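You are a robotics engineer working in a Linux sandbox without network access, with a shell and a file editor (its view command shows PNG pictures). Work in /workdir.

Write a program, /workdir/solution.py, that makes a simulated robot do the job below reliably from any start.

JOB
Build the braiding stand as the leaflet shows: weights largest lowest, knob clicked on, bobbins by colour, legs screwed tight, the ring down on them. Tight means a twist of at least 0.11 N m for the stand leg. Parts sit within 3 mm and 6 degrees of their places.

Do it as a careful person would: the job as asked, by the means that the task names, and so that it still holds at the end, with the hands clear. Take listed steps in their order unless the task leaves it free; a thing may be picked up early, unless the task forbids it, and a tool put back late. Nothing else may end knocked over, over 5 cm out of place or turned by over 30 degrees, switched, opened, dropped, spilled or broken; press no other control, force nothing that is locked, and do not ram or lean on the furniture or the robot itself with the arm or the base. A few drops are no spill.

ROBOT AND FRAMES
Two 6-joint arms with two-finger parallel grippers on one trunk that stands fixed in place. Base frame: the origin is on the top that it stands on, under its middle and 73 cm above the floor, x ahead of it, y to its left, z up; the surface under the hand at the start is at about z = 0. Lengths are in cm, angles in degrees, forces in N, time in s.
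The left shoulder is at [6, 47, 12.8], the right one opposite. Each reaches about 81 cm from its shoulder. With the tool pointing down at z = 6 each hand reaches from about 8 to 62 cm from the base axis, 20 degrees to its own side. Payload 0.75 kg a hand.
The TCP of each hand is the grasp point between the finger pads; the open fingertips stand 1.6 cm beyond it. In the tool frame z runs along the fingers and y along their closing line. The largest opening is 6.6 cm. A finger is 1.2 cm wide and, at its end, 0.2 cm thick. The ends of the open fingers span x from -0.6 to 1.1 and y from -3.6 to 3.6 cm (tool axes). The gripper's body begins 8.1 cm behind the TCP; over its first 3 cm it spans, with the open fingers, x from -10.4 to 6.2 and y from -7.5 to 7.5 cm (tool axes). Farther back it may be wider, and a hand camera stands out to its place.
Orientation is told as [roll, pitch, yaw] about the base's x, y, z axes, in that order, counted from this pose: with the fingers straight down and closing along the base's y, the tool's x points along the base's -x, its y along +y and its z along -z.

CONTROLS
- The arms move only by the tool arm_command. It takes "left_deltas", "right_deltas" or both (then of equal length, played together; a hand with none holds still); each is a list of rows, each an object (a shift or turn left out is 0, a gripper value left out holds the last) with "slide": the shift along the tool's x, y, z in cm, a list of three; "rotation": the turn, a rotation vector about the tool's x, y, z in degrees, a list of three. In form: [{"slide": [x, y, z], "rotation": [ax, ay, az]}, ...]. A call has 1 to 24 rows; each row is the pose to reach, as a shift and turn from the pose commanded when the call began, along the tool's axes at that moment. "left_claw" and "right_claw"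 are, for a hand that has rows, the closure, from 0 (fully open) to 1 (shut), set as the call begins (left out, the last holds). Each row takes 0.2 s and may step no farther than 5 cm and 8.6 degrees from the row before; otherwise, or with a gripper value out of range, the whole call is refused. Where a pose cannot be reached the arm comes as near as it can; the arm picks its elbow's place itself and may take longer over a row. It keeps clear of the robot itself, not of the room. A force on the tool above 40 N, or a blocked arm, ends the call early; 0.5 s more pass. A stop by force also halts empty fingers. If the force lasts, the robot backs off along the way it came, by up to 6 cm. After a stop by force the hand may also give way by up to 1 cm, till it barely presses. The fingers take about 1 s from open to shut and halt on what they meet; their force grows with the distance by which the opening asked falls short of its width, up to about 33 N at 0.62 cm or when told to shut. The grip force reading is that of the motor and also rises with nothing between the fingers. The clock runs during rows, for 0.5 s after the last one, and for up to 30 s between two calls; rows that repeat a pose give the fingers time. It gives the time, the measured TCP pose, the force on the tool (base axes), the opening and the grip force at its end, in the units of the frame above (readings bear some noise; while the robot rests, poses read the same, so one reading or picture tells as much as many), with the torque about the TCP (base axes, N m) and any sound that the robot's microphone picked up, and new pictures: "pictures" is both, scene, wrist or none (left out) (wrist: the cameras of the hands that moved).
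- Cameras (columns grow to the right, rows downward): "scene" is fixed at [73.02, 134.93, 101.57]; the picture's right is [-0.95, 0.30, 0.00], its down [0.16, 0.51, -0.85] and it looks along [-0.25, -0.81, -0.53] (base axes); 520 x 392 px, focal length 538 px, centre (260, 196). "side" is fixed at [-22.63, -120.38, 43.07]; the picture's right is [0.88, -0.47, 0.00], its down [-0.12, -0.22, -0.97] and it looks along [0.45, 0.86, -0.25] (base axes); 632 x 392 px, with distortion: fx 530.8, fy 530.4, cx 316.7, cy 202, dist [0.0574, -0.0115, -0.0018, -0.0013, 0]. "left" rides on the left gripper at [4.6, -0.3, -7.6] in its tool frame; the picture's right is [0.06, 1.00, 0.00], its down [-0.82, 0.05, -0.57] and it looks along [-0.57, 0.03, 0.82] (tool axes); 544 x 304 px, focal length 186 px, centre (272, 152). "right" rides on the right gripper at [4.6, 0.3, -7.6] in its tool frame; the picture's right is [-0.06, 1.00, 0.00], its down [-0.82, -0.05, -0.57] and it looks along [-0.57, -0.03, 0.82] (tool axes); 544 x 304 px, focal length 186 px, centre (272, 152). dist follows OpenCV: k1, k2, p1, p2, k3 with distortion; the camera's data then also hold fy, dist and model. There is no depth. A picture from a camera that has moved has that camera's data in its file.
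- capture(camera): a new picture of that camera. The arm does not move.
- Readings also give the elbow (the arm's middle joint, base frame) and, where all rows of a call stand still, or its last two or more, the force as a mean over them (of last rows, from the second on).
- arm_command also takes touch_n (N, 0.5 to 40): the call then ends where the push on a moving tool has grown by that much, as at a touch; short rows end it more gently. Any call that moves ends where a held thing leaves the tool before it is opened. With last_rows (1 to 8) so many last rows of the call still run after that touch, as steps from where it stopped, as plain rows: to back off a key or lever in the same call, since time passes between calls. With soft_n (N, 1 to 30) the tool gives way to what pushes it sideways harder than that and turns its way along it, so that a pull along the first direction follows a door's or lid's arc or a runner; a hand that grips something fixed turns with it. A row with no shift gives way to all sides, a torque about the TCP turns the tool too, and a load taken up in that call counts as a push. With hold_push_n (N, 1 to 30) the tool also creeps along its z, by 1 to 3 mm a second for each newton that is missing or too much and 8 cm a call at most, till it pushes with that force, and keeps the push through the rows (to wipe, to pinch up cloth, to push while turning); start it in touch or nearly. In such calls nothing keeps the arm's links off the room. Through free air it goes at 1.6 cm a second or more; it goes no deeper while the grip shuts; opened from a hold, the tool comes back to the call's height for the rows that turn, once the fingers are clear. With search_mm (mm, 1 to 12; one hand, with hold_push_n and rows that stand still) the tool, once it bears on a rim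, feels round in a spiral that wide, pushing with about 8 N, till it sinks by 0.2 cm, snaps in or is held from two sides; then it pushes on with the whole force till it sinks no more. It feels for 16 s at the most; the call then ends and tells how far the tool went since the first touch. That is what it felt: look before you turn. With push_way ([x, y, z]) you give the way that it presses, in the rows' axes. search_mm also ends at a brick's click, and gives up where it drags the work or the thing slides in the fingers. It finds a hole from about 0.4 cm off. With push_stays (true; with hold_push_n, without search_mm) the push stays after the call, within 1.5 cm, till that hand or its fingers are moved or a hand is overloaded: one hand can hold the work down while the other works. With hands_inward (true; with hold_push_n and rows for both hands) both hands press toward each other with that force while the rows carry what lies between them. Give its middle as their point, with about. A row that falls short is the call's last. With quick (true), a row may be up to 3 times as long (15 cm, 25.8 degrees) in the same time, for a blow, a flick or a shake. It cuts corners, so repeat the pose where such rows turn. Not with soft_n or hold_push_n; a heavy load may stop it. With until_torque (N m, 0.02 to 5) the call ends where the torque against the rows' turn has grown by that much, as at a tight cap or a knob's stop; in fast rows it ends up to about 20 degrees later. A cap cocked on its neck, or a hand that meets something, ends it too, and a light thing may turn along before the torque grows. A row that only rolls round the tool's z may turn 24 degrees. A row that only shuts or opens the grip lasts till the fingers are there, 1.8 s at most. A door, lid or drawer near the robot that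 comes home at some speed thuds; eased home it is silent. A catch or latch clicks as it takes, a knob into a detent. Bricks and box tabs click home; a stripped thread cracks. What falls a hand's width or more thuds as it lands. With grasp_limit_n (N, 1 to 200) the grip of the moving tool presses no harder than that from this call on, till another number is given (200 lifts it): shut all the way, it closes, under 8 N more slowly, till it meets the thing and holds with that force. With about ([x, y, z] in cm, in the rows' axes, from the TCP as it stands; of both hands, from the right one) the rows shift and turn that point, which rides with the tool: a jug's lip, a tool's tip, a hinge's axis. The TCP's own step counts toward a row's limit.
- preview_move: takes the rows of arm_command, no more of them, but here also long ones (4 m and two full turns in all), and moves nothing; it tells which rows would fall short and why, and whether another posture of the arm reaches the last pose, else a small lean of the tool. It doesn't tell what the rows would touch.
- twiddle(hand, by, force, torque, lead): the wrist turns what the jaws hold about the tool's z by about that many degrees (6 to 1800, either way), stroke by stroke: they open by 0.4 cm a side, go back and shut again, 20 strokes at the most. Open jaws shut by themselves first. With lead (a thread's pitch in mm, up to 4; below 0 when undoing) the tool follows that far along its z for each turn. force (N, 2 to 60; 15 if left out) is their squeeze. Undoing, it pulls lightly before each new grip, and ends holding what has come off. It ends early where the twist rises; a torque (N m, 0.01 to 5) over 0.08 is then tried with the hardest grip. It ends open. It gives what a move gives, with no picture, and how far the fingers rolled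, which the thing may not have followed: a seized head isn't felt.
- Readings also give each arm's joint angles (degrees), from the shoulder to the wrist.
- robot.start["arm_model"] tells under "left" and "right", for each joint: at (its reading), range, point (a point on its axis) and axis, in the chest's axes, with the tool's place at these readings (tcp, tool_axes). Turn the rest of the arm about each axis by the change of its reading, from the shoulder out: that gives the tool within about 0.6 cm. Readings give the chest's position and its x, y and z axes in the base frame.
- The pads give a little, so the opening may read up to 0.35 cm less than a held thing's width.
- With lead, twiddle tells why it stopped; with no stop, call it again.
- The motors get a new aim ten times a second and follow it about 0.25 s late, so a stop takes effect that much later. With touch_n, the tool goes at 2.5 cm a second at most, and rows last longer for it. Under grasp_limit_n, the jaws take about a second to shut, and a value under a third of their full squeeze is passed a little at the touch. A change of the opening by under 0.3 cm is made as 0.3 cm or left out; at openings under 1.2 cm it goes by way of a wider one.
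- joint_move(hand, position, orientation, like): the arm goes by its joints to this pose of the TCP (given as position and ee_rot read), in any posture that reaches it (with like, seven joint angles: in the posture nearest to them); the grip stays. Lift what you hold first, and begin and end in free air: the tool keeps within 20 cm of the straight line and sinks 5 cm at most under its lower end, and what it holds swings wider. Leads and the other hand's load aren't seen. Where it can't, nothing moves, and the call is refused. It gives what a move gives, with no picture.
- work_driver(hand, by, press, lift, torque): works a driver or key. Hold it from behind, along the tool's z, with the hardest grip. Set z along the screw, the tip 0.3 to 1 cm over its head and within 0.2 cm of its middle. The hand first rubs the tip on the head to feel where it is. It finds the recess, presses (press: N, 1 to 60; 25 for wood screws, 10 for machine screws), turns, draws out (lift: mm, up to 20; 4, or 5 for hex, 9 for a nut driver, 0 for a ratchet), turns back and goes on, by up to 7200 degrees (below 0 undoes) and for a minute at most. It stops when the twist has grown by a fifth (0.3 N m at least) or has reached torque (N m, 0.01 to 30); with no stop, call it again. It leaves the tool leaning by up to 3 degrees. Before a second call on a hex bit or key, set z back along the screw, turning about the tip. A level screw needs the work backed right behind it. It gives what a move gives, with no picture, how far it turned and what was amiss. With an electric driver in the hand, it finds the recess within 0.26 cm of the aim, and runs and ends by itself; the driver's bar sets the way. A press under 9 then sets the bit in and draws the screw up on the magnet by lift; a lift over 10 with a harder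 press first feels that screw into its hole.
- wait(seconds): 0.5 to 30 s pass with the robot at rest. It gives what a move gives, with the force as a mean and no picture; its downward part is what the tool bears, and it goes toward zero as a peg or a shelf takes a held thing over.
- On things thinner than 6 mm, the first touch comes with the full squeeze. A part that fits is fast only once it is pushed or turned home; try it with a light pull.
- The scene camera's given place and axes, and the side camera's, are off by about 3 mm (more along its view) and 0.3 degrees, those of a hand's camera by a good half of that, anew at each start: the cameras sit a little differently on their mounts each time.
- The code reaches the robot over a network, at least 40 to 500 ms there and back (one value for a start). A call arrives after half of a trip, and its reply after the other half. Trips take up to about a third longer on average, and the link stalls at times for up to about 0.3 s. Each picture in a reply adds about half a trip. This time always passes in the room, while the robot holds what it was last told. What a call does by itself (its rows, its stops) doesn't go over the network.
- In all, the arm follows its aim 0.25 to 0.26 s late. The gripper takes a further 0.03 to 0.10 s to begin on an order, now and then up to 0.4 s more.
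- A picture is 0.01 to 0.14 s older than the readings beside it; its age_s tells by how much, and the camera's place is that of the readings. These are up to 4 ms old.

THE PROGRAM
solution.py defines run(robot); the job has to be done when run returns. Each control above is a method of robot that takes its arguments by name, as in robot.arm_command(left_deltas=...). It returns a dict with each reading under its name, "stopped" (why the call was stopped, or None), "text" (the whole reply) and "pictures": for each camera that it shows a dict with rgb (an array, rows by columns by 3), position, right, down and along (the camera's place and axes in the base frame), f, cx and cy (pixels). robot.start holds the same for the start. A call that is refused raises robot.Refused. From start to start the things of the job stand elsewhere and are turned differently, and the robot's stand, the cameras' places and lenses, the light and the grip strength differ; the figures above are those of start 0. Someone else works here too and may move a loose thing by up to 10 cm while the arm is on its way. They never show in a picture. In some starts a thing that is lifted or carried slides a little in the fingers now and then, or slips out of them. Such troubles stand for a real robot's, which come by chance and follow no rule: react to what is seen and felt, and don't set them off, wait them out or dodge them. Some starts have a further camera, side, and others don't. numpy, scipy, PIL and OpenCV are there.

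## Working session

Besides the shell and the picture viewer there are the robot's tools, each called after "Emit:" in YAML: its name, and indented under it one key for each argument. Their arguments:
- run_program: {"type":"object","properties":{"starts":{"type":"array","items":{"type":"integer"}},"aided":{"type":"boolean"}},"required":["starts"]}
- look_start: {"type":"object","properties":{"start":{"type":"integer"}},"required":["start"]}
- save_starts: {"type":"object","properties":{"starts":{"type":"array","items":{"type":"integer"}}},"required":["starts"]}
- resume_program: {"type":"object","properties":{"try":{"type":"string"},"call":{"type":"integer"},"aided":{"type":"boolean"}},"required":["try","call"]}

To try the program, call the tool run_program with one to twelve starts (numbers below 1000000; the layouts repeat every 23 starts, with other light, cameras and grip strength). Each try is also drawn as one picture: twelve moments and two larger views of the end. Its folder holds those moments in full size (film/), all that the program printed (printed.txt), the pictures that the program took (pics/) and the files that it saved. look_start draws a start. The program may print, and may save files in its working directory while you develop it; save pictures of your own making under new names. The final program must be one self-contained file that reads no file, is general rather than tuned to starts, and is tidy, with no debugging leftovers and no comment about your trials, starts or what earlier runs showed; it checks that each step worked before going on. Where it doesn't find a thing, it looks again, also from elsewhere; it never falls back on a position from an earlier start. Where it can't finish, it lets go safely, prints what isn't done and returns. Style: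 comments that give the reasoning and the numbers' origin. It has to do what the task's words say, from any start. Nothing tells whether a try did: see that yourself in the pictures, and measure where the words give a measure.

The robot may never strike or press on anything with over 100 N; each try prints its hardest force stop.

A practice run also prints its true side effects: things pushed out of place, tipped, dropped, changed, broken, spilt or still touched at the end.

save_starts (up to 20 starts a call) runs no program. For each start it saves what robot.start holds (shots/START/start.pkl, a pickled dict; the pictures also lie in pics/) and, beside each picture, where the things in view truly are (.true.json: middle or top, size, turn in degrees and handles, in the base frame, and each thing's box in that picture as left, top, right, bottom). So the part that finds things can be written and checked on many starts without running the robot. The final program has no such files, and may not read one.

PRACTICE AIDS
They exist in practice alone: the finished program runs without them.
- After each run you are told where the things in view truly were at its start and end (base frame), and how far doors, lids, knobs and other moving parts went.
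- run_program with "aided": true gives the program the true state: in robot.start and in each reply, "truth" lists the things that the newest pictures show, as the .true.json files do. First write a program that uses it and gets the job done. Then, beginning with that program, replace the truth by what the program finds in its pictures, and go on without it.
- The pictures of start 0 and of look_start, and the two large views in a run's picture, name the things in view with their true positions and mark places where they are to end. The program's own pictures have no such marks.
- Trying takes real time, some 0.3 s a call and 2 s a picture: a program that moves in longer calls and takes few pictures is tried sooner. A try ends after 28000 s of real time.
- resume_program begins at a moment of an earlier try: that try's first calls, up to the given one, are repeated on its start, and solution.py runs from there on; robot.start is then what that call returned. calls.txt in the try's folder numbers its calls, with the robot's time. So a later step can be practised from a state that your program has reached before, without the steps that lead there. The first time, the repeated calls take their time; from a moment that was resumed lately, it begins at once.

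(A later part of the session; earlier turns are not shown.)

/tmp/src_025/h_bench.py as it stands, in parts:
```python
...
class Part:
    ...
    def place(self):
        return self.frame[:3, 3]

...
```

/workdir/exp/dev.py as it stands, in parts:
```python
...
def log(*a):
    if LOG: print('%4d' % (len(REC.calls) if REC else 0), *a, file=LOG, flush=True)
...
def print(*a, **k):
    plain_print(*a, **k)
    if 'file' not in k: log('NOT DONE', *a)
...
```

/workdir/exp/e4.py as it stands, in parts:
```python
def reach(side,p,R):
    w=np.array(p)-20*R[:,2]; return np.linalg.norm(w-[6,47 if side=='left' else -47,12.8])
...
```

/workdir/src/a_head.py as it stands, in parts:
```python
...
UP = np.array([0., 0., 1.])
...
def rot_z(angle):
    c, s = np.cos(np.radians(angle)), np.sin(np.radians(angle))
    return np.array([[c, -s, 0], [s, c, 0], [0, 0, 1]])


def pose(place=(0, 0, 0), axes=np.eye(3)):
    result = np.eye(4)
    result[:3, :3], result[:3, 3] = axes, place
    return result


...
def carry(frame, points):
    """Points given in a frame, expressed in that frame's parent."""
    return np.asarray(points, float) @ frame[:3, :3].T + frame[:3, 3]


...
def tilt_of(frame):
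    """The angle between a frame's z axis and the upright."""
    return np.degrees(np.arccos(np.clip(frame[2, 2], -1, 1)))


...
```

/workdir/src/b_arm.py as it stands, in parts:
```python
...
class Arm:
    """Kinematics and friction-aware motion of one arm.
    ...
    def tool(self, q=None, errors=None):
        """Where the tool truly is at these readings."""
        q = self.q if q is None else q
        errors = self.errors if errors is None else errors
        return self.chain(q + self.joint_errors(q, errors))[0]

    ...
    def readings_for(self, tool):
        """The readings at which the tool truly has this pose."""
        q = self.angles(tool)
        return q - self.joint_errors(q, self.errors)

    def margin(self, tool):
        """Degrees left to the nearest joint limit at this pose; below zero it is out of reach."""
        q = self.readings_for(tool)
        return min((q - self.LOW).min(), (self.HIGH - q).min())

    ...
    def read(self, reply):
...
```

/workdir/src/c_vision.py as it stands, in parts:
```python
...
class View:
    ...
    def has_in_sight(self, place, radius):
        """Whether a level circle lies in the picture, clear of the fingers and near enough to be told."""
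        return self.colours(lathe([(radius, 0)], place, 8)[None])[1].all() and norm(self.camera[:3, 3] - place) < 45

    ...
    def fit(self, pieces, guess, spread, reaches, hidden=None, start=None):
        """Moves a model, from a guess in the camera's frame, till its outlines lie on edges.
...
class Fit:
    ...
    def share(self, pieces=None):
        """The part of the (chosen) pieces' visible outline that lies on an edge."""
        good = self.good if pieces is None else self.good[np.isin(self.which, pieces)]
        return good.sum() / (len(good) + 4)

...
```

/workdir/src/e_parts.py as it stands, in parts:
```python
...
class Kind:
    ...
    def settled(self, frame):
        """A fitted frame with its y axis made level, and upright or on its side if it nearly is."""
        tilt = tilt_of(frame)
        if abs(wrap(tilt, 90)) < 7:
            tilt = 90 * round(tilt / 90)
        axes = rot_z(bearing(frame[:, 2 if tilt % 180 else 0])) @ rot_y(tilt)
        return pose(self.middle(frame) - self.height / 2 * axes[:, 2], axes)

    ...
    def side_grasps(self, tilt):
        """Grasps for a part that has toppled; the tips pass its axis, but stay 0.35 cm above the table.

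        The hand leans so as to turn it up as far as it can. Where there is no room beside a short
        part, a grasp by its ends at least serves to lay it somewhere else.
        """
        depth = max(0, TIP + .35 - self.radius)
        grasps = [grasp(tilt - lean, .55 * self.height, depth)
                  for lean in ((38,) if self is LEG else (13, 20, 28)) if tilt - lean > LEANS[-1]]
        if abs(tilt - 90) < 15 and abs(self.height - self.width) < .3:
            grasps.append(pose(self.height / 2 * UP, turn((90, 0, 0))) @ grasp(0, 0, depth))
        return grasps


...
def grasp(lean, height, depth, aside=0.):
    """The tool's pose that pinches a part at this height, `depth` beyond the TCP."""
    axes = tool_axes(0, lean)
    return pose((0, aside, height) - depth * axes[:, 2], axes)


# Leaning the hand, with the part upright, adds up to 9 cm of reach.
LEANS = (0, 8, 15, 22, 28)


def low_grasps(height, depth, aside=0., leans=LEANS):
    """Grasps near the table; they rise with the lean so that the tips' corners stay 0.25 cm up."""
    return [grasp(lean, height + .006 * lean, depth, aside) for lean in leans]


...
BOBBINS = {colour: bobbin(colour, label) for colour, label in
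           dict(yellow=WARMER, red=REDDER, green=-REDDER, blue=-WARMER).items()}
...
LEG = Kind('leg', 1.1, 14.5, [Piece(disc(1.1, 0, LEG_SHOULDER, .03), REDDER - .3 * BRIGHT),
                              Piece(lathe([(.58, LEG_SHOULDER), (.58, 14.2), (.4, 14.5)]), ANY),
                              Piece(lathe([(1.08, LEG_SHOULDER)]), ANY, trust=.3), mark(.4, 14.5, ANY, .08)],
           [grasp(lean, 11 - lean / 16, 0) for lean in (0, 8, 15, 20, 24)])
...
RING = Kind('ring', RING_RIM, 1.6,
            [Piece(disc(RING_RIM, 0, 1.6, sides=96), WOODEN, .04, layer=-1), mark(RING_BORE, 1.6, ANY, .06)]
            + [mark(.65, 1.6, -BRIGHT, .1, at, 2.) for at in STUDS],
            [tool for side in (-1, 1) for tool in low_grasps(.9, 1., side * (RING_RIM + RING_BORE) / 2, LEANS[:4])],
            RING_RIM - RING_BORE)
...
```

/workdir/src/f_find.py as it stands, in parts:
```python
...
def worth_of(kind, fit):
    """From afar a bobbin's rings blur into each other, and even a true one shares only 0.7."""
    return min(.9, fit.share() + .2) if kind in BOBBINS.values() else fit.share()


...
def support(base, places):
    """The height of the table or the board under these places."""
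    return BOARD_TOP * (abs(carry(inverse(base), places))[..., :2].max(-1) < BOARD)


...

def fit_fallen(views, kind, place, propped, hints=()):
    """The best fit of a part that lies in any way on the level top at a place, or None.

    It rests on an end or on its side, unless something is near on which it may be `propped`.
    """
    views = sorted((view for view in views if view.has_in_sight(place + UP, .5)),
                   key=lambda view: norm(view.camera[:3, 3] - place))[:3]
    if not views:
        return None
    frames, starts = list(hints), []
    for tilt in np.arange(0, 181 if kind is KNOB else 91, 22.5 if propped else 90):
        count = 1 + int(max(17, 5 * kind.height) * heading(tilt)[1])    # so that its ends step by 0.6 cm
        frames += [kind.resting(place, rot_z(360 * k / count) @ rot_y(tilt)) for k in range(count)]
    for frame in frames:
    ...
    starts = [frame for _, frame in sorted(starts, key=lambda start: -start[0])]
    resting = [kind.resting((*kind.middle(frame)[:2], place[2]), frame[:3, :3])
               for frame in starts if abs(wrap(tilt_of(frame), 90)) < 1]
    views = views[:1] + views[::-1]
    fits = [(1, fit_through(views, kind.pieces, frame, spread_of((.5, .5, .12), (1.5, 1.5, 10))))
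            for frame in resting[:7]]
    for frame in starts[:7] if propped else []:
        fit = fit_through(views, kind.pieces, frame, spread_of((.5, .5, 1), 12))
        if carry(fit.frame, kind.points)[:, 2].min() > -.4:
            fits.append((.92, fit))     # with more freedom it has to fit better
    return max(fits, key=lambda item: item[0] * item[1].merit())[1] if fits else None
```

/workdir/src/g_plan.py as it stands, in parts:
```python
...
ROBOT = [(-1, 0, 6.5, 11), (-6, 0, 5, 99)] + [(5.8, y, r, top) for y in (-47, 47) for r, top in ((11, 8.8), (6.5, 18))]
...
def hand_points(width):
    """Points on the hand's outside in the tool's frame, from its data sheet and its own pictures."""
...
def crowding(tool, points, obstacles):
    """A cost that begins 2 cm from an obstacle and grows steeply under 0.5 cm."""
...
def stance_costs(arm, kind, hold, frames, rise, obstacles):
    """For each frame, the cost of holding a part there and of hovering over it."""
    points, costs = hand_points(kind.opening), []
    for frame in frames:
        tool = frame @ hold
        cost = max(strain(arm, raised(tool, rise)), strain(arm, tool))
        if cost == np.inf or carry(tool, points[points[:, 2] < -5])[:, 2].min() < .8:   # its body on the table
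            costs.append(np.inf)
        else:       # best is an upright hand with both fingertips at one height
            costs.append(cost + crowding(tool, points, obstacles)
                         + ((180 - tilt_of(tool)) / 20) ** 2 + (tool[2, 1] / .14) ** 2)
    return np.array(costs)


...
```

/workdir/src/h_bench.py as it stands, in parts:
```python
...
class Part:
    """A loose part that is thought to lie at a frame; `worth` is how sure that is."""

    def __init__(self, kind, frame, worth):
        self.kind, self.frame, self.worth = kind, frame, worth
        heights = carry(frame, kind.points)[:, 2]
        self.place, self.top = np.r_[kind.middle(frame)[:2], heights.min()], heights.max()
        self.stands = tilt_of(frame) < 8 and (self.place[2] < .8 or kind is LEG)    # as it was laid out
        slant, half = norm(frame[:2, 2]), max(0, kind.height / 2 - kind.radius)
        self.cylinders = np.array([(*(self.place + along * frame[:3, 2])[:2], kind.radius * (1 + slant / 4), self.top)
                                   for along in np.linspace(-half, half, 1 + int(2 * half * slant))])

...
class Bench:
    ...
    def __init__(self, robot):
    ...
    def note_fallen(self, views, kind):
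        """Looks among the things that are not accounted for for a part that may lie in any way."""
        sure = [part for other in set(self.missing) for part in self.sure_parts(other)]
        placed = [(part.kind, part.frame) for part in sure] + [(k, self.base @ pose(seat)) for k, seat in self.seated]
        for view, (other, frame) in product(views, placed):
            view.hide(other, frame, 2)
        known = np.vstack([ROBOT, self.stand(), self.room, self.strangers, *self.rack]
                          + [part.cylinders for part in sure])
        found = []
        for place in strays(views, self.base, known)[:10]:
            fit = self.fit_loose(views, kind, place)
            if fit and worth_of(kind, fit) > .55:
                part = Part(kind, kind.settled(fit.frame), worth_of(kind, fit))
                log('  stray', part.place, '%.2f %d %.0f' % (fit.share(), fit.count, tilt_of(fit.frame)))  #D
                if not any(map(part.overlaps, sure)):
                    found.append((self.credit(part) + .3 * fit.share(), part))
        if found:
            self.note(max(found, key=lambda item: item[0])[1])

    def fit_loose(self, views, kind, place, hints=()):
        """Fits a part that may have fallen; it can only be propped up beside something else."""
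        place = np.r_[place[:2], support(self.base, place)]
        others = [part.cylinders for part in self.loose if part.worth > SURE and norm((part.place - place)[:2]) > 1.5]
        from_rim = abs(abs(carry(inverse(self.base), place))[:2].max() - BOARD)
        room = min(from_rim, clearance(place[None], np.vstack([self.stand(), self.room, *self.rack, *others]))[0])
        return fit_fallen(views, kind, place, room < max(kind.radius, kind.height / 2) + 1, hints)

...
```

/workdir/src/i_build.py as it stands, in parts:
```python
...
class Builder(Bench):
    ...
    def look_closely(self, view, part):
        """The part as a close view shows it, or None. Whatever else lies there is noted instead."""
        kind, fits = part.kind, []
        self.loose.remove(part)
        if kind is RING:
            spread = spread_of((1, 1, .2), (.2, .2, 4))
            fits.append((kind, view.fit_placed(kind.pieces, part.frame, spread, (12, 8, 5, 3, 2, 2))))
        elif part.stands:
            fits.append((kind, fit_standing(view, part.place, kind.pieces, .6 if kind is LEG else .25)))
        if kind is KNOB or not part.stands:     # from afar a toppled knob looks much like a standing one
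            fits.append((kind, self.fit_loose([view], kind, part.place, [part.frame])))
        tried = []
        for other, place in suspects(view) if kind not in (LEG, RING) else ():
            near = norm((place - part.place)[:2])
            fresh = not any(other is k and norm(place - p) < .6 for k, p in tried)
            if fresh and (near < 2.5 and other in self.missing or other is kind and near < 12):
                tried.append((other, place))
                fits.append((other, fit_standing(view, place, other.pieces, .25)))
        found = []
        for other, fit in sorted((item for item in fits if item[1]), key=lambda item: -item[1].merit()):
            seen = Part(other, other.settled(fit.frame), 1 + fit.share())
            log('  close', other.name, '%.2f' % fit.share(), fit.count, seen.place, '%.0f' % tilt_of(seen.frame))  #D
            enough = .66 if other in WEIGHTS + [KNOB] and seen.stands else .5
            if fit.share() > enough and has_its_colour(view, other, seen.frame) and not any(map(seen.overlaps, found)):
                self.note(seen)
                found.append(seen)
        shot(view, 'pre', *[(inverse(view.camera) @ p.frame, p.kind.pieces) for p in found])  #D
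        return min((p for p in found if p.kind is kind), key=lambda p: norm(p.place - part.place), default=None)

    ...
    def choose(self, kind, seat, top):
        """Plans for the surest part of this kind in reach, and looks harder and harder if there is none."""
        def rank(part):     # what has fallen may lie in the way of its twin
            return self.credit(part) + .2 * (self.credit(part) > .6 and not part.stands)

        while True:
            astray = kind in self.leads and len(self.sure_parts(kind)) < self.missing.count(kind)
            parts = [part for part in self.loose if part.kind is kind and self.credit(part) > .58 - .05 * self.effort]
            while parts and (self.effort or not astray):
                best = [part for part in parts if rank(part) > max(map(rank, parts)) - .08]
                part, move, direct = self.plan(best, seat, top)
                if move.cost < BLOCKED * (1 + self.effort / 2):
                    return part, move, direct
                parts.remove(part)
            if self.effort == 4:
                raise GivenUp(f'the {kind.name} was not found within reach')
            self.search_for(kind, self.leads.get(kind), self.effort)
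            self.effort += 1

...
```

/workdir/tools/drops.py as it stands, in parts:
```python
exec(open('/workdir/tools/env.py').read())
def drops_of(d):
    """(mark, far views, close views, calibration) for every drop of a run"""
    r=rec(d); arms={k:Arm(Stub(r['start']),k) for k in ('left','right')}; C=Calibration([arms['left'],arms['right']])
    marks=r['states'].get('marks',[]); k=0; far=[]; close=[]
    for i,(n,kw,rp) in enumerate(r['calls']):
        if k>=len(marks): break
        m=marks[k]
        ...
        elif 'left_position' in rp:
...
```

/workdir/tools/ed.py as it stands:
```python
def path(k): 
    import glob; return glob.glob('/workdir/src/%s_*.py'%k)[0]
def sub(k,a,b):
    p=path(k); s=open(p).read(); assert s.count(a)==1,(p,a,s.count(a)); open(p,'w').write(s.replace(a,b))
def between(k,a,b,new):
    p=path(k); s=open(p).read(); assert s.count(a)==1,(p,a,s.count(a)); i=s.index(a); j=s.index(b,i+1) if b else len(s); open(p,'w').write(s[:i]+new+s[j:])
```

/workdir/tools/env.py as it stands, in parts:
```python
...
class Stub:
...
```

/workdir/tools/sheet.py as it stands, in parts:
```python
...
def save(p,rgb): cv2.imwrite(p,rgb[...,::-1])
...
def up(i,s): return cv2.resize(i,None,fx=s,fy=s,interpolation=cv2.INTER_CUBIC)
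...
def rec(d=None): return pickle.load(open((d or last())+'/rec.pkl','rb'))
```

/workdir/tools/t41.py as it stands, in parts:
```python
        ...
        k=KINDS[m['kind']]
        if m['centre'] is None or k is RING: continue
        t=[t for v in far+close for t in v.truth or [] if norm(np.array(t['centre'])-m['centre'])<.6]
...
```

Emit:
run_program:
  starts: [9,16,18,20]
  aided: true

```text
start 9: the program ran to its end; ended at 944 s after 492 calls; force stops 0; side effects: none; picture: runs/028_start9/film.png
truly, at the start (base frame, cm): braiding stand base middle [29.0, 4.0, 4.1], turned -90.0 degrees; largest counterweight middle [49.4, -27.3, 0.6], turned -169.0 degrees; large counterweight middle [42.2, -15.1, 0.6], turned -98.0 degrees; small counterweight middle [34.7, -28.3, 0.6], turned -112.0 degrees; smallest counterweight middle [32.0, -36.9, 0.6], turned -114.0 degrees; braiding bobbin middle [24.1, -19.4, 1.8], turned 66.0 degrees; braiding bobbin middle [10.2, -35.0, 1.8], turned -27.0 degrees; braiding bobbin middle [15.2, -11.3, 1.8], turned 55.0 degrees; braiding bobbin middle [26.1, -28.6, 1.8], turned -77.0 degrees; braiding bobbin middle [12.4, -26.3, 1.8], turned -150.0 degrees; braiding bobbin middle [8.1, -9.2, 1.8], turned 106.0 degrees; braiding bobbin middle [9.0, -18.2, 1.8], turned -74.0 degrees; braiding bobbin middle [34.5, -13.6, 1.8], turned 36.0 degrees; top ring middle [36.4, 31.7, 0.8], turned -76.0 degrees; weight knob middle [25.6, -13.1, 1.1], turned 171.0 degrees; stand leg middle [16.3, 37.1, 8.7], turned -103.0 degrees
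truly, at the end (base frame, cm): braiding stand base middle [29.0, 4.0, 4.1], turned -90.0 degrees; large counterweight middle [29.0, 3.9, 4.0], turned -37.0 degrees; small counterweight middle [29.0, 3.9, 5.2], turned -129.0 degrees; braiding bobbin middle [38.2, 0.8, 4.0], turned 67.0 degrees; braiding bobbin middle [10.2, -35.0, 1.8], turned -27.0 degrees; braiding bobbin middle [38.2, 7.1, 4.0], turned 100.0 degrees; braiding bobbin middle [19.8, 0.9, 4.0], turned -37.0 degrees; braiding bobbin middle [12.4, -26.3, 1.8], turned -150.0 degrees; braiding bobbin middle [8.1, -9.2, 1.8], turned 106.0 degrees; braiding bobbin middle [9.0, -18.2, 1.8], turned -74.0 degrees; braiding bobbin middle [34.5, -13.6, 1.8], turned 36.0 degrees; top ring middle [36.4, 31.7, 0.8], turned -76.0 degrees; weight knob middle [29.0, 4.0, 8.2], turned 157.0 degrees; stand leg middle [16.3, 37.1, 8.7], turned -103.0 degrees; stand leg middle [15.1, 31.8, 8.7], turned -103.0 degrees; stand leg middle [13.9, 26.5, 8.7], turned -103.0 degrees
Not done: the red bobbin was not found within reach
Not mounted: red bobbin, green bobbin, green bobbin, blue bobbin, blue bobbin, leg, leg, leg, leg, ring

start 16: the program ran to its end; ended at 1261 s after 612 calls; force stops 0; side effects: none; picture: runs/028_start16/film.png
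truly, at the start (base frame, cm): braiding stand base middle [29.0, -1.4, 4.1], turned 85.0 degrees; largest counterweight middle [42.7, -32.3, 0.6], turned -86.0 degrees; large counterweight middle [19.9, -46.9, 0.6], turned 70.0 degrees; small counterweight middle [43.2, -18.8, 0.6], turned -121.0 degrees; smallest counterweight middle [41.4, -46.2, 0.6], turned 90.0 degrees; braiding bobbin middle [31.9, -24.5, 1.8], turned -83.0 degrees; braiding bobbin middle [27.0, -42.4, 1.8], turned 95.0 degrees; braiding bobbin middle [21.1, -20.2, 1.8], turned -88.0 degrees; braiding bobbin middle [32.4, -34.4, 1.8], turned -124.0 degrees; braiding bobbin middle [35.4, -46.7, 1.8], turned -124.0 degrees; braiding bobbin middle [3.8, -17.0, 1.8], turned 101.0 degrees; braiding bobbin middle [19.4, -32.8, 1.8], turned -97.0 degrees; braiding bobbin middle [32.3, -18.2, 1.8], turned -89.0 degrees; top ring middle [41.1, 26.4, 0.8], turned -88.0 degrees; weight knob middle [36.3, -40.5, 1.1], turned -92.0 degrees; stand leg middle [23.0, 37.8, 8.7], turned -99.0 degrees
truly, at the end (base frame, cm): braiding stand base middle [29.0, -1.5, 4.1], turned 85.0 degrees; largest counterweight middle [28.9, -1.5, 2.8], turned -17.0 degrees; large counterweight middle [29.0, -1.4, 4.0], turned 141.0 degrees; small counterweight middle [29.0, -1.4, 5.2], turned -99.0 degrees; smallest counterweight middle [29.0, -1.5, 6.4], turned 145.0 degrees; braiding bobbin middle [20.1, 2.4, 4.0], turned -94.0 degrees; braiding bobbin middle [37.9, -5.2, 4.0], turned 132.0 degrees; braiding bobbin middle [38.3, 0.9, 4.0], turned 75.0 degrees; braiding bobbin middle [19.6, -3.8, 4.0], turned -87.0 degrees; braiding bobbin middle [32.9, 7.5, 4.0], turned -27.0 degrees; braiding bobbin middle [25.1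, -10.4, 4.0], turned 2.0 degrees; braiding bobbin middle [31.3, -10.9, 4.0], turned -57.0 degrees; braiding bobbin middle [26.6, 8.0, 4.0], turned -42.0 degrees; top ring middle [41.1, 26.4, 0.8], turned -88.0 degrees; weight knob middle [29.0, -1.5, 8.2], turned -127.0 degrees; stand leg middle [23.0, 37.8, 8.7], turned -99.0 degrees

start 18: the program ran to its end; ended at 1142 s after 594 calls; force stops 0; side effects: none; picture: runs/028_start18/film.png
truly, at the start (base frame, cm): braiding stand base middle [27.8, -1.8, 4.1], turned 89.0 degrees; largest counterweight middle [46.2, -48.2, 0.6], turned -165.0 degrees; large counterweight middle [53.6, -33.1, 0.6], turned 147.0 degrees; small counterweight middle [15.6, -34.1, 0.6], turned 124.0 degrees; smallest counterweight middle [47.4, -24.5, 0.6], turned 44.0 degrees; braiding bobbin middle [42.2, -18.9, 1.8], turned -103.0 degrees; braiding bobbin middle [19.0, -41.2, 1.8], turned -87.0 degrees; braiding bobbin middle [17.5, -19.0, 1.8], turned 112.0 degrees; braiding bobbin middle [37.3, -34.3, 1.8], turned 117.0 degrees; braiding bobbin middle [26.2, -43.3, 1.8], turned -18.0 degrees; braiding bobbin middle [26.7, -20.7, 1.8], turned 11.0 degrees; braiding bobbin middle [29.4, -32.7, 1.8], turned 4.0 degrees; braiding bobbin middle [45.6, -8.1, 1.8], turned 167.0 degrees; top ring middle [36.7, 23.9, 0.8], turned -64.0 degrees; weight knob middle [60.5, -27.0, 1.1], turned 160.0 degrees; stand leg middle [15.9, 33.8, 8.7], turned -80.0 degrees
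truly, at the end (base frame, cm): braiding stand base middle [27.8, -1.8, 4.1], turned 89.0 degrees; largest counterweight middle [27.8, -1.8, 2.8], turned -33.0 degrees; large counterweight middle [27.8, -1.7, 4.0], turned -153.0 degrees; small counterweight middle [27.8, -1.8, 5.2], turned 138.0 degrees; smallest counterweight middle [27.8, -1.7, 6.4], turned 117.0 degrees; braiding bobbin middle [42.2, -18.9, 1.8], turned -103.0 degrees; braiding bobbin middle [19.0, -41.2, 1.8], turned -87.0 degrees; braiding bobbin middle [31.4, -8.8, 3.8], turned -114.0 degrees; braiding bobbin middle [37.0, 1.1, 4.0], turned 162.0 degrees; braiding bobbin middle [26.2, -43.3, 1.8], turned -18.0 degrees; braiding bobbin middle [26.7, -20.7, 1.8], turned 11.0 degrees; braiding bobbin middle [29.4, -32.7, 1.8], turned 4.0 degrees; braiding bobbin middle [45.6, -8.1, 1.8], turned 167.0 degrees; top ring middle [36.7, 23.9, 0.8], turned -64.0 degrees; weight knob middle [27.8, -1.8, 8.2], turned -50.0 degrees; stand leg middle [15.9, 33.8, 8.7], turned -80.0 degrees
Not done: the yellow bobbin was not found within reach
Not mounted: yellow bobbin, red bobbin, red bobbin, green bobbin, green bobbin, blue bobbin, blue bobbin, leg, leg, leg, leg, ring

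start 20: the program ran to its end; ended at 1050 s after 614 calls; force stops 0; side effects: none; picture: runs/028_start20/film.png
truly, at the start (base frame, cm): braiding stand base middle [33.4, -2.1, 4.1], turned -93.0 degrees; largest counterweight middle [45.3, -25.5, 0.6], turned -155.0 degrees; large counterweight middle [40.6, -43.9, 0.6], turned 169.0 degrees; small counterweight middle [59.7, -38.5, 0.6], turned 4.0 degrees; smallest counterweight middle [26.4, -36.7, 0.6], turned 99.0 degrees; braiding bobbin middle [41.1, -18.2, 1.8], turned -75.0 degrees; braiding bobbin middle [20.3, -45.0, 1.8], turned 109.0 degrees; braiding bobbin middle [17.1, -10.0, 1.8], turned -91.0 degrees; braiding bobbin middle [30.5, -26.4, 1.8], turned 122.0 degrees; braiding bobbin middle [37.0, -37.7, 1.8], turned -19.0 degrees; braiding bobbin middle [13.8, -23.9, 1.8], turned 178.0 degrees; braiding bobbin middle [5.5, -28.1, 1.8], turned -29.0 degrees; braiding bobbin middle [35.1, -18.9, 1.8], turned -14.0 degrees; top ring middle [37.0, 25.7, 0.8], turned -41.0 degrees; weight knob middle [43.4, -38.1, 1.1], turned -87.0 degrees; stand leg middle [11.1, 32.4, 8.7], turned -69.0 degrees
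truly, at the end (base frame, cm):
```

```bash
cd /workdir; cat > tools/ev.py <<'EOF'
import sys,glob
# the events of a run, without the routine lines: RUN_startN [from [to]]
d=glob.glob('/workdir/runs/'+sys.argv[1])[0]; lo=int(sys.argv[2]) if len(sys.argv)>2 else 0; hi=int(sys.argv[3]) if len(sys.argv)>3 else 99999
for l in open(d+'/log.txt'):
    w=l.split()
    if len(w)<2 or not w[0].isdigit() or not lo<=int(w[0])<=hi: continue
    if w[1] in('sink','poise','route','base','board','world','load','press','seat','triangle','stroke','Traceback') or (w[1]=='stance' and float(w[2])<9) or (w[1]=='peck' and 'True' in l) or 'snap' in l or 'torque grew' in l: continue
    print(' '.join(w)[:int(sys.argv[4]) if len(sys.argv)>4 else 110])
EOF
python3 tools/st.py 028 | cut -c1-250; python3 tools/ev.py 028_start9 300
```

```text
028_start16 lar27R lar33R sma25RF sma26R kno30R yel82RFSRR yel26R red31R red29R gre91RFSRRRx gre88RFSRRxx blu29R blu31R | DONE real 655 cpu 117
      140 FAILURE dropped on purpose
      217 FAILURE dropped on purpose
      385 FAILURE dropped on purpose
      476 FAILURE dropped on purpose
028_start18 lar58RFSR lar28R sma53RFSR sma54RFSR kno83RFSRRR yel65RFSRR yel188SSSSR | DONE real 610 cpu 196
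       77 FAILURE dropped on purpose
      163 FAILURE dropped on purpose
      215 FAILURE dropped on purpose
      271 ** stopped: None heard: thud
      271 FAILURE dropped on purpose
      353 FAILURE dropped on purpose
028_start20 lar54RFSR lar27R sma30R sma29R kno29R yel31L yel30R red68RFSR red31R gre80RFSLL gre84RFSRR blu27R blu30R | DONE real 551 cpu 110
       76 FAILURE dropped on purpose
      307 FAILURE dropped on purpose
      407 FAILURE dropped on purpose
      486 FAILURE dropped on purpose
028_start9 lar26R lar60RFSR sma26R sma27R kno33R yel32L yel29R red30R red164SSSRFSL | DONE real 538 cpu 159
      105 FAILURE dropped on purpose
      426 FAILURE the right arm fell short of a pose
300 close red bobbin 0.97 318 [ 24.21 -19.21 0.15] 0
300 close red bobbin 0.97 313 [ 24.21 -19.21 0.15] 0
307 grip 3.00 [-0.04 0. -0.26 -0. -0.65 0. ]
327 INSTALL red bobbin [-3.1 -9.21 2.2 ]
327 move 37.9 relay 41.5 [ 10.21 -34.65 -0.04] 0
339 move 37.9 relay 41.5 [ 10.21 -34.65 -0.04] 0
375 stray [ 10.29 -34.98 0.17] 0.74 298 0
375 stray [ 10.24 -34.92 0.12] 0.80 362 0
375 move 54.3 relay 57.3 [ 10.24 -34.92 0.12] 0
422 move 54.3 relay 57.3 [ 10.24 -34.92 0.12] 0
422 right lean 0 [ 70.35 -32.7 160.44 0.08 52.67 1.67] [75.49 47. 50.07 0.08 83.3 13.77]
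424 close red bobbin 0.90 282 [ 10.33 -34.79 0.34] 0
424 close red bobbin 0.90 281 [ 10.33 -34.79 0.34] 0
426 FAILURE the right arm fell short of a pose
431 move 71.5 relay 75.4 [ 10.33 -34.79 0.34] 0
488 move 71.5 relay 75.4 [ 10.33 -34.79 0.34] 0
488 move 22.3 relay 26.9 [ 9.86 26.2 0.02] 0
488 left lean 0 [-78.77 -13.16 145.82 -2. 47.22 -66.57] [-70.24 19.08 98.57 -2. 62.29 1.8 ]
491 close red bobbin 0.09 27 [10.12 26.51 -0.04] 0
491 move 71.5 relay 75.4 [ 10.33 -34.79 0.34] 0
491 NOT DONE Not done: the red bobbin was not found within reach
491 NOT DONE Not mounted: red bobbin, green bobbin, green bobbin, blue bobbin, blue bobbin, leg, leg, leg, leg
492 DONE
492 real 538 cpu 159
```

```bash
cd /workdir && cat > /tmp/t.py <<'EOF'
exec(open('/workdir/tools/env.py').read())
r=rec('runs/028_start9')
for i in (424,425): print(r['calls'][i][2]['text'][:700]); print()
import cv2
a=cv2.imread(glob.glob('runs/028_start9/s0424_pre.jpg')[0])[...,::-1]
b=r['start']['pictures']['scene']['rgb']; print(r['start']['pictures'].keys())
o=np.zeros((784,1088+1040,3),np.uint8); o[:608,:1088]=a; o[:,1088:]=up(b,2); save('view/a.png',o)
EOF
python3 /tmp/t.py; python3 tools/ev.py 028_start18 340; cat tools/t35.py tools/t38.py exp/body.py | cut -c1-240
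```

```text
time: 804.1
left_position: [33.5, 46.78, 28.89]
left_ee_rot: [-3.3, -0.2, 2.4]
left_contact_force: [0.9, -1.4, 0.9]
left_mean force: [0.64, -0.19, -0.11]
left_torque: [0.0, 0.01, -0.02]
left_grip_width: 6.59
left_gripper_force: 0.1
left_joint angles: [-2.0, -15.2, 0.0, 94.6, 3.4, 100.4, 1.0]
left_elbow: [3.9, 46.89, 43.3]
right_position: [10.4, -35.03, 8.21]
right_ee_rot: [-0.2, -0.5, 68.1]
right_contact_force: [1.2, 3.2, 2.0]
right_mean force: [1.52, 2.9, 1.54]
right_torque: [-0.09, 0.13, -0.02]
right_grip_width: 5.0
right_gripper_force: 0.0
right_joint angles: [70.3, -41.2, 0.0, 153.0, -0.2, 67.8, 2.2]
right_elbow: [0.82, -61.39, 39.28]
right joints allow a turn about the tool's z of: [10.

time: 805.4
left_position: [33.49, 46.78, 28.89]
left_ee_rot: [-3.3, -0.3, 2.4]
left_contact_force: [0.7, 0.1, -0.2]
left_torque: [0.01, -0.01, 0.01]
left_grip_width: 6.59
left_gripper_force: 0.0
left_joint angles: [-2.0, -15.2, 0.0, 94.6, 3.4, 100.4, 1.0]
left_elbow: [3.9, 46.89, 43.3]
right_position: [10.41, -35.2, 5.56]
right_ee_rot: [-0.3, 1.4, 68.7]
right_contact_force: [0.2, 0.4, 2.9]
right_torque: [-0.14, -0.01, 0.01]
right_grip_width: 5.0
right_gripper_force: 0.0
right_joint angles: [70.0, -36.2, 0.0, 156.2, -0.3, 61.4, 1.4]
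right_elbow: [1.62, -59.21, 40.52]
right hand out of reach, approached as far as the arm can: row 3 (row 3: the arm would meet the robot's body; short by 1.1 cm 

dict_keys(['scene', 'right', 'left', 'side'])
340 INSTALL yellow bobbin [ 3.1 -9.21 2.2 ]
340 move 0.5 relay 0.5 [ 17. -18.46 -0.07] 0
340 right lean 8 [ 68.07 -0.84 133.44 1.47 38.82 -8.09] [57.1 43.02 58.28 0.12 70.11 -1.11]
343 close yellow bobbin 0.92 312 [ 17.27 -18.96 0.08] 0
343 close yellow bobbin 0.90 303 [ 17.26 -18.94 0.06] 0
350 grip 3.06 [ 0.06 0. 0.08 -0. -0.54 0. ]
353 DROP yellow bobbin 0.67 [35.67 0.64 16.1 ]
353 FAILURE dropped on purpose
362 landed 0.09 [-0.1 0.11 -0.02 -0.19 -0.23 -0. ]
373 stray [31.07 -8.8 1.75] 0.55 231 87
373 stray [ 54.38 -13.11 0.04] 0.45 190 90
373 stray [ 53.64 -10.62 1.07] 0.40 180 40
373 stray [18.68 -5. 1.17] 0.36 60 68
373 stray [18.69 -4.99 1.19] 0.37 62 68
373 move inf relay 29.1 [31.07 -8.8 1.75] 90
373 right lean 90 [56.48 26.53 90.15 0.02 62.73 -8.08] [ 39.56 17.56 108.91 0.02 52.95 -5.54]
377 close yellow bobbin 0.61 162 [31.59 -8.3 0.79] 90
377 close yellow bobbin 0.23 91 [ 39.4 -17.54 -0.13] 0
377 move inf relay 60.8 [31.59 -8.3 0.79] 90
377 move 0.5 relay 0.5 [ 36.92 -34.08 -0.08] 0
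377 right lean 8 [ 23.13 3.88 127.34 -1.74 40.27 9.26] [57.27 42.98 58.34 0.13 70.09 -1.14]
379 close yellow bobbin 0.82 260 [ 37.27 -34.13 0.11] 0
379 close yellow bobbin 0.81 254 [ 37.28 -34.13 0.08] 0
385 grip 2.96 [-0.03 0. -0.02 -0. -0.54 0. ]
405 INSTALL yellow bobbin [-3.1 9.21 2.2 ]
405 move inf relay 60.3 [31.59 -8.3 0.79] 90
416 move inf relay 60.3 [31.59 -8.3 0.79] 90
461 move inf relay 60.5 [31.59 -8.3 0.79] 90
521 move inf relay 60.3 [31.59 -8.3 0.79] 90
591 move inf relay 60.3 [31.59 -8.3 0.79] 90
591 right lean 90 [56.28 28.6 88.7 0.06 62.12 -9.25] [ 39.56 17.61 108.91 0.06 52.92 -5.54]
593 close yellow bobbin 0.48 336 [29.97 -8.42 1.81] 64
593 NOT DONE Not done: the yellow bobbin was not found within reach
593 NOT DONE Not mounted: yellow bobbin, red bobbin, red bobbin, green bobbin, green bobbin, blue bobbin, blue
594 DONE
594 real 610 cpu 196
exec(open('/workdir/tools/env.py').read())
import re,collections
r=rec('runs/027_start16'); B=r['states']['body']; a=Arm(Stub(r['start']),'right')
D=[]  # last good, first bad
G=[]
for qs,t in B:
    m=re.search(r'\(row (\d+): ([^;]*);',t)
    if not m: G+=qs[12:]; continue
    k=int(m[1])-1
    if 'body' in m[2] and k>10: D.append((qs[k-1],qs[k])); G+=qs[12:k]
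def feat(q):
    T=a.chain(q)[0]; w=T[:3,3]-a.hand*T[:3,2]
    return np.r_[T[:3,3],q,norm((T[:3,3]-a.shoulder)[:2]),norm(w-a.shoulder)]
if __name__=='__main__':
  print(len(D),len(G))
  P=hand_points(6.6)
  def gaps(q):
    at=carry(a.chain(q)[0],P); out=[]
    for x,y,rr,top in ROBOT[:4]:
        g=np.maximum(norm(at[:,:2]-(x,y),axis=1)-rr,at[:,2]-top); out+= [g.min()]; 
    return np.array(out)
  o=np.full((700,900,3),255,np.uint8); f=lambda p:(int(80+p[0]*10),int(650-(p[1]+56)*10))
  for qs,t in B:
    m=re.search(r'\(row (\d+): ([^;]*);',t); T=a.chain(qs[-1])[0]; col=(0,160,0) if not m else (255,0,0) if 'body' in m[2] else (0,0,255)
    cv2.circle(o,f(T[:2,3]),2,col,-1); cv2.line(o,f(T[:2,3]),f(T[:2,3]+T[:2,0]*1.0),col)
  gb=np.array([gaps(q).min() for _,q in D]); gg=np.array([gaps(q).min() for q in G]); print(np.percentile(gb,[0,10,50,90,97,100]),np.percentile(gg,[0,1,3,10,50]))
  for k in np.argsort(-gb)[:25]: print(feat(D[k][1]).round(1),gaps(D[k][1]).round(1))
  save('view/a.png',o)
__name__='x'
exec(open('/workdir/tools/t35.py').read())
from scipy.optimize import differential_evolution as de
P=hand_points(6.6)
AB=np.array([carry(a.chain(q)[0],P) for _,q in D]); AG=np.array([carry(a.chain(q)[0],P) for q in G[::2]])
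for name,sel,bounds in (('foot',lambda A:A[:,0,1]<-24,[(2,8),(-47.01,-47),(8,15),(2,12),(3,10),(10,22)]),('post',lambda A:A[:,0,1]>-24,[(-8,2),(0,.01),(4,14),(2,20),(3,12),(10,60)])):
    b,g=AB[sel(AB)],AG[sel(AG)]
    def gap(A,p):
        r=norm(A[...,:2]-p[:2],axis=2); return np.minimum(np.maximum(r-p[2],A[...,2]-p[3]),np.maximum(r-p[4],A[...,2]-p[5])).min(1)
    g=g[gap(g,np.array([x[1] for x in bounds]))<0]
    def loss(p): return np.maximum(gap(b,p)+.2,0).mean()*3+np.maximum(.2-gap(g,p),0).sum()/len(b)
    o=de(loss,bounds,maxiter=25,popsize=8,seed=0,polish=False); print(name,o.x,o.fun,len(b),len(g)); print(np.percentile(gap(b,o.x),[10,50,80,90,97,100]),np.sort(gap(g,o.x))[[0,3,10,20,40,80]])

def body_test(self):
    rng = np.random.default_rng(1); out = []; arm = self.right
    arm.tour([arm.readings_for(pose(arm.shoulder + (24, 10, 8), tool_axes(20)))])
    for width in (6.6,):
      for n in range(700):
        if n % 3 == 2: at = np.array([rng.uniform(0, 16), rng.uniform(-20, 6), 1.5])
        else: at = arm.shoulder * [1, 1, 0] + rng.uniform(9, 20) * heading(rng.uniform(-20, 110)) + 1.5 * UP
        tool = pose(at, tool_axes(rng.uniform(0, 360), rng.choice([0, 0, 8, 15, 28, -20])))
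        if arm.margin(tool) < -8 or arm.margin(raised(tool, 14)) < -8: continue
        qs = list(np.linspace(arm.aim, arm.angles(raised(tool, 24)), 11)[1:]) + [arm.angles(raised(tool, h)) for h in (20, 17, 14, 12, 10, 8, 6.5, 5, 4, 3, 2, 1, 0)]
        back = inverse(arm.chain(arm.aim)[0]); steps = [back @ arm.chain(q)[0] for q in qs]
        try:
            r = REC.robot.preview_move(right_deltas=[{'slide': s[:3, 3].round(3).tolist(), 'rotation': turn_of(s[:3, :3]).round(3).tolist()} for s in steps])
            out.append((qs, r['text']))
        except REC.Refused as e: out.append((qs, 'REFUSED %s' % e))
    STATES['body'] = out
Builder.build = body_test
```

View /workdir/view/a.png

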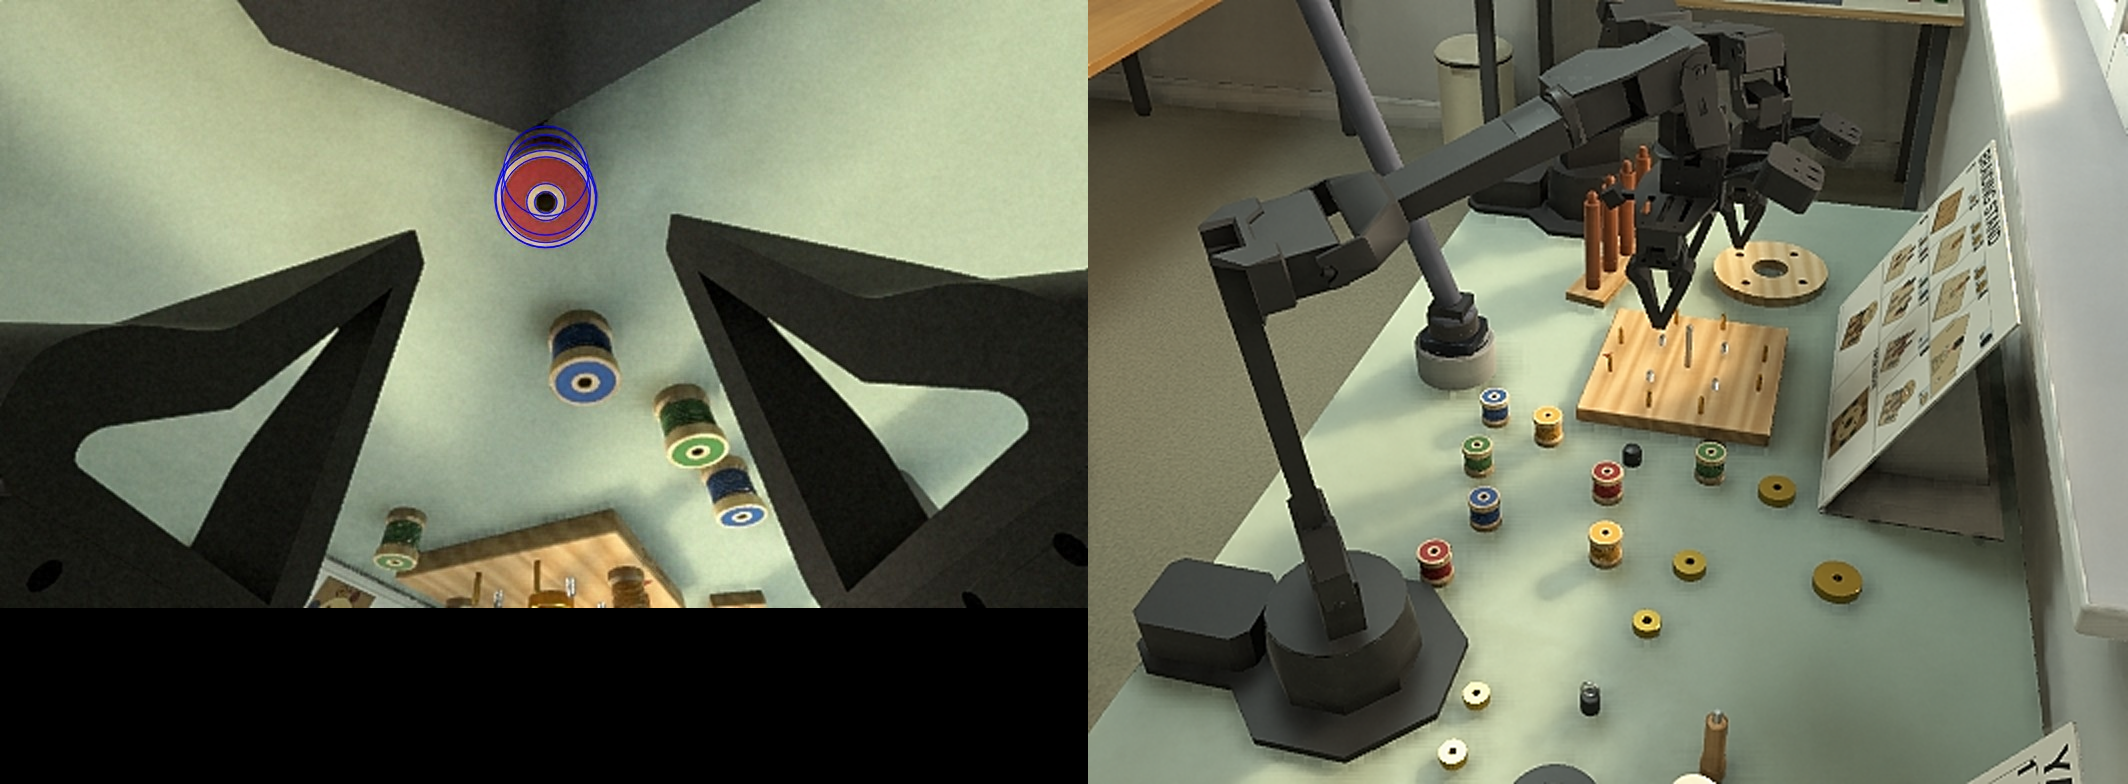

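```bash
cd /workdir && cat > /tmp/t.py <<'EOF'
exec(open('/workdir/tools/env.py').read())
r=rec('runs/028_start9'); a=Arm(Stub(r['start']),'right'); k=BOBBINS['red']
print(r['start']['arm_model']['right']['range'])
P=hand_points(5.0); O=np.array(ROBOT,float)
for lean in (-28,-15,0,15,22,28):
    s=''
    for yaw in range(70,70+360,20):
        T=pose((10.2,-34.65,0),rot_z(yaw))@grasp(lean,3,0); q=a.readings_for(T)
        s+=' %3.0f/%-3.0f'%(crowding(T,P,O),a.margin(T))
    print(lean,s)
for yaw in (230,250,270): print(a.readings_for(pose((10.2,-34.65,0),rot_z(yaw))@grasp(22,3,0)))
print(a.readings_for(pose((10.2,-34.65,0),rot_z(70))@grasp(-22,3,0)))
EOF
python3 /tmp/t.py
```

```text
[[-175.0, 175.0], [-104.0, 70.0], [0.0, 0.0], [2.0, 178.0], [-175.0, 175.0], [-105.0, 126.0], [-175.0, 175.0]]
-28    0/20   11/19   43/18   80/15  107/11  160/6   241/1   220/-4  301/-8  367/-10 307/-8  218/-5  243/0   163/5   110/10   81/14   45/17   12/19 
-15    1/13   23/13   66/12   97/10  139/8   153/5   203/2   145/-0  250/-2  300/-10 253/-2  143/-1  203/2   156/5   140/7    98/10   67/12   25/13 
0   32/5    59/5    90/5   150/5   155/5   153/5   152/5   115/5   209/5   197/-11 211/5   118/5   150/5   155/5   153/5   152/5    91/5    61/5  
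15  126/-3  135/-2  142/-1  203/2   156/5   140/7    98/10   88/12  110/0    79/-11 109/-1   90/11   97/10  139/8   153/5   203/2   145/-0  136/-2 
22  162/-7  163/-6  183/-3  220/1   158/5   125/9    89/12   66/8    53/-2   33/-11  52/-3   67/7    88/12  124/9   156/5   220/1   186/-3  163/-5 
28  196/-10 195/-8  218/-5  243/0   163/5   110/10   81/13   46/5    17/-3    1/-12  16/-4   44/4    80/12  107/11  160/6   241/1   220/-4  194/-8 
[  63.45  -11.87  148.64    5.53   64.78 -169.86]
[  70.71  -11.27  148.04    0.29   65.22 -179.46]
[ 77.98 -11.75 148.52  -4.94  64.87 170.94]
[ 70.71 -11.27 148.04   0.29  65.22   0.54]
```

```bash
cd /workdir && cat > /tmp/e8.py <<'EOF'
exec(open('/workdir/tools/ed.py').read())
sub('e', '''# Leaning the hand, with the part upright, adds up to 9 cm of reach.
LEANS = (0, 8, 15, 22, 28)
''', '''# Leaning the hand, with the part upright, adds up to 9 cm of reach; leaning it back clears the arm's own foot.
LEANS = (0, 8, 15, 22, 28, -20)
''')
sub('e', 'height + .006 * lean', 'height + .006 * abs(lean)')
sub('e', 'tilt - lean > LEANS[-1]', 'tilt - lean > max(LEANS)')
sub('g', '''        else:       # best is an upright hand with both fingertips at one height
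            costs.append(cost + crowding(tool, points, obstacles)
                         + ((180 - tilt_of(tool)) / 20) ** 2 + (tool[2, 1] / .14) ** 2)''', '''        else:       # best is an upright hand, with both fingertips at one height and the camera low
            costs.append(cost + crowding(tool, points, obstacles)
                         + ((180 - tilt_of(tool)) / 20) ** 2 + (tool[2, 1] / .14) ** 2 + 5 * max(0, tool[2, 0]))''')
sub('f', '''def fit_fallen(views, kind, place, propped, hints=()):
    """The best fit of a part that lies in any way on the level top at a place, or None.
''', '''def fit_fallen(views, kind, place, base, propped, hints=()):
    """The best fit of a part that lies in any way on the table or the board at a place, or None.
''')
sub('f', '''    views = sorted((view for view in views if view.has_in_sight(place + UP, .5)),''', '''    place = np.r_[place[:2], support(base, place)]
    views = sorted((view for view in views if view.has_in_sight(place + UP, .5)),''')
sub('f', '''        if carry(fit.frame, kind.points)[:, 2].min() > -.4:
''', '''        points = carry(fit.frame, kind.points)
        if np.percentile(points[:, 2] - support(base, points), 8) > -.3:
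''')
sub('h', '''        place = np.r_[place[:2], support(self.base, place)]
''', '')
sub('h', 'return fit_fallen(views, kind, place, room', 'return fit_fallen(views, kind, place, self.base, room')
sub('h', '''    def __init__(self, kind, frame, worth):
        self.kind, self.frame, self.worth = kind, frame, worth
''', '''    def __init__(self, kind, frame, worth, views=()):
        self.kind, self.frame, self.worth = kind, frame, worth
        self.views = views      # that showed it fallen; a single one leaves its tilt and height in doubt
''')
sub('h', 'part = Part(kind, kind.settled(fit.frame), worth_of(kind, fit))', 'part = Part(kind, kind.settled(fit.frame), worth_of(kind, fit), views)')
sub('i', '''        kind, fits = part.kind, []
''', '''        kind, fits, views = part.kind, [], [view, *part.views]
''')
sub('i', 'self.fit_loose([view], kind', 'self.fit_loose(views, kind')
sub('i', 'Part(other, other.settled(fit.frame), 1 + fit.share())', 'Part(other, other.settled(fit.frame), 1 + fit.share(), views)')
sub('i', '''                parts.remove(part)
''', '''                parts.remove(part)
                part.worth = min(part.worth, .6)    # so the next search tells anew how it lies
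''')
EOF
python3 /tmp/e8.py; python3 - <<'EOF'
s=open('/workdir/tools/t41.py').read()
s=s.replace("if m['centre'] is None or k is RING: continue","if m['centre'] is None or k in (RING,LEG): continue")
open('/workdir/tools/t41.py','w').write(s)
EOF
(python3 tools/t41.py 026_start0 026_start1 > /tmp/o1 2>&1 &  python3 tools/t41.py 026_start[2358] 026_start6 > /tmp/o2 2>&1; wait); cat /tmp/o1 /tmp/o2 | grep -v "tilt   0 z ... far ....   0 e... close 0.9.   0" | cut -c1-130
```

```text
t0 blue bobbin    tilt  90 z 1.6 far 0.90  90 e0.7 close 0.83  90 e0.70 plan 16 relay 5s 5s 
t0 yellow bobbin  tilt  90 z 1.6 far 0.90  90 e0.6 close 0.77  90 e0.69 plan 20 ends 7s 5s 
t1 largest weight tilt   0 z 0.6 far 0.91   0 e0.6 close 0.86   0 e0.57 plan 1 direct 2s 0s 
t1 blue bobbin    tilt   0 z 1.8 NOT FOUND (1 sure) 5s 0s 
t1 red bobbin     tilt  90 z 3.8 far 0.77  90 e1.0 close 0.64  90 e0.15 plan 19 ends 5s 5s 
t1 green bobbin   tilt  90 z 1.6 far 0.90  90 e0.4 close 0.80  90 e0.40 plan 18 ends 5s 5s 
10 large weight   tilt  21 z 3.5 far 0.96  16 e0.5 close 0.97   0 e0.62 plan 2 direct 4s 1s 
10 blue bobbin    tilt  90 z 1.6 far 0.90  90 e0.3 close 0.84  90 e0.33 plan 19 ends 5s 5s 
10 green bobbin   tilt  90 z 1.6 far 0.90  90 e0.3 close 0.78  90 e0.45 plan 47 relay 5s 6s 
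14 smallest weight tilt 180 z 0.6 far 0.77   0 e0.5 close 0.97   0 e0.48 plan 6 relay 2s 3s 
14 largest weight tilt  32 z 3.9 far 0.89  33 e0.5 close 0.89  32 e0.46 plan 4 direct 4s 1s 
14 knob           tilt  87 z 1.1 far 0.76   0 e0.4 close 0.96  90 e0.42 plan 14 relay 3s 3s 
14 blue bobbin    tilt   0 z 1.8 NOT FOUND (1 sure) 5s 0s [('blue bobbin', 0.88, [24.1, -16.3, -0.3])]
14 green bobbin   tilt  90 z 1.6 far 0.90  90 e0.5 close 0.84  90 e0.39 plan 16 relay 5s 6s 
t2 knob           tilt  87 z 1.1 far 0.67   0 e0.2 close 0.96  90 e0.12 plan 13 relay 3s 3s 
t2 green bobbin   tilt  90 z 1.6 far 0.90  90 e0.1 close 0.77  90 e0.19 plan 17 relay 4s 5s 
t2 blue bobbin    tilt  90 z 1.6 far 0.90  90 e0.2 close 0.92  90 e0.22 plan 15 relay 6s 4s 
t2 red bobbin     tilt  90 z 3.8 far 0.69  90 e0.1 close 0.54  90 e0.20 plan 22 ends 5s 5s 
t3 small weight   tilt 180 z 0.6 far 0.91   0 e0.8 close 0.97   0 e0.76 plan 5 direct 2s 1s 
t3 yellow bobbin  tilt  90 z 1.6 far 0.90  90 e0.8 close 0.78  90 e0.73 plan 25 relay 5s 6s 
t3 green bobbin   tilt  90 z 3.9 far 0.90  90 e0.9 close 0.57  90 e0.68 plan 28 relay 6s 5s 
t5 largest weight tilt  51 z 2.2 far 0.92  50 e0.6 close 0.96  50 e0.59 plan 11 direct 5s 5s 
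t5 red bobbin     tilt  90 z 3.8 far 0.84  90 e0.4 close 0.59  90 e0.36 plan 20 ends 5s 5s 
t5 green bobbin   tilt  90 z 1.6 far 0.90  90 e0.5 close 0.75  90 e0.60 plan 19 ends 5s 4s 
t5 blue bobbin    tilt  90 z 1.6 far 0.90  90 e0.3 close 0.90  90 e0.46 plan 18 ends 4s 4s 
t6 knob           tilt 180 z 1.1 far 0.87   0 e0.5 close 0.97 180 e0.48 plan 13 relay 2s 3s 
t6 red bobbin     tilt  90 z 3.8 far 0.73  90 e0.4 close 0.54  90 e0.28 plan 20 ends 4s 5s 
t6 blue bobbin    tilt  90 z 1.6 far 0.87  90 e0.3 close 0.65  90 e0.29 plan 19 ends 4s 5s 
t6 green bobbin   tilt  90 z 1.6 far 0.86  90 e0.3 close 0.80  90 e0.29 plan 16 relay 5s 4s 
t8 small weight   tilt 155 z 1.2 far 0.73   0 e0.9 close 0.91   0 e0.81 plan 1 direct 5s 1s 
t8 red bobbin     tilt   0 z 3.0 far 0.70  41 e1.4 close 0.99  14 e0.38 plan 2 direct 7s 1s 
t8 blue bobbin    tilt  90 z 1.6 far 0.90  90 e0.6 close 0.76  90 e0.68 plan 12 relay 5s 5s 
t8 yellow bobbin  tilt   0 z 4.0 far 0.61  58 e1.4 close 0.95   0 e0.34 plan 1 direct 8s 2s 
```

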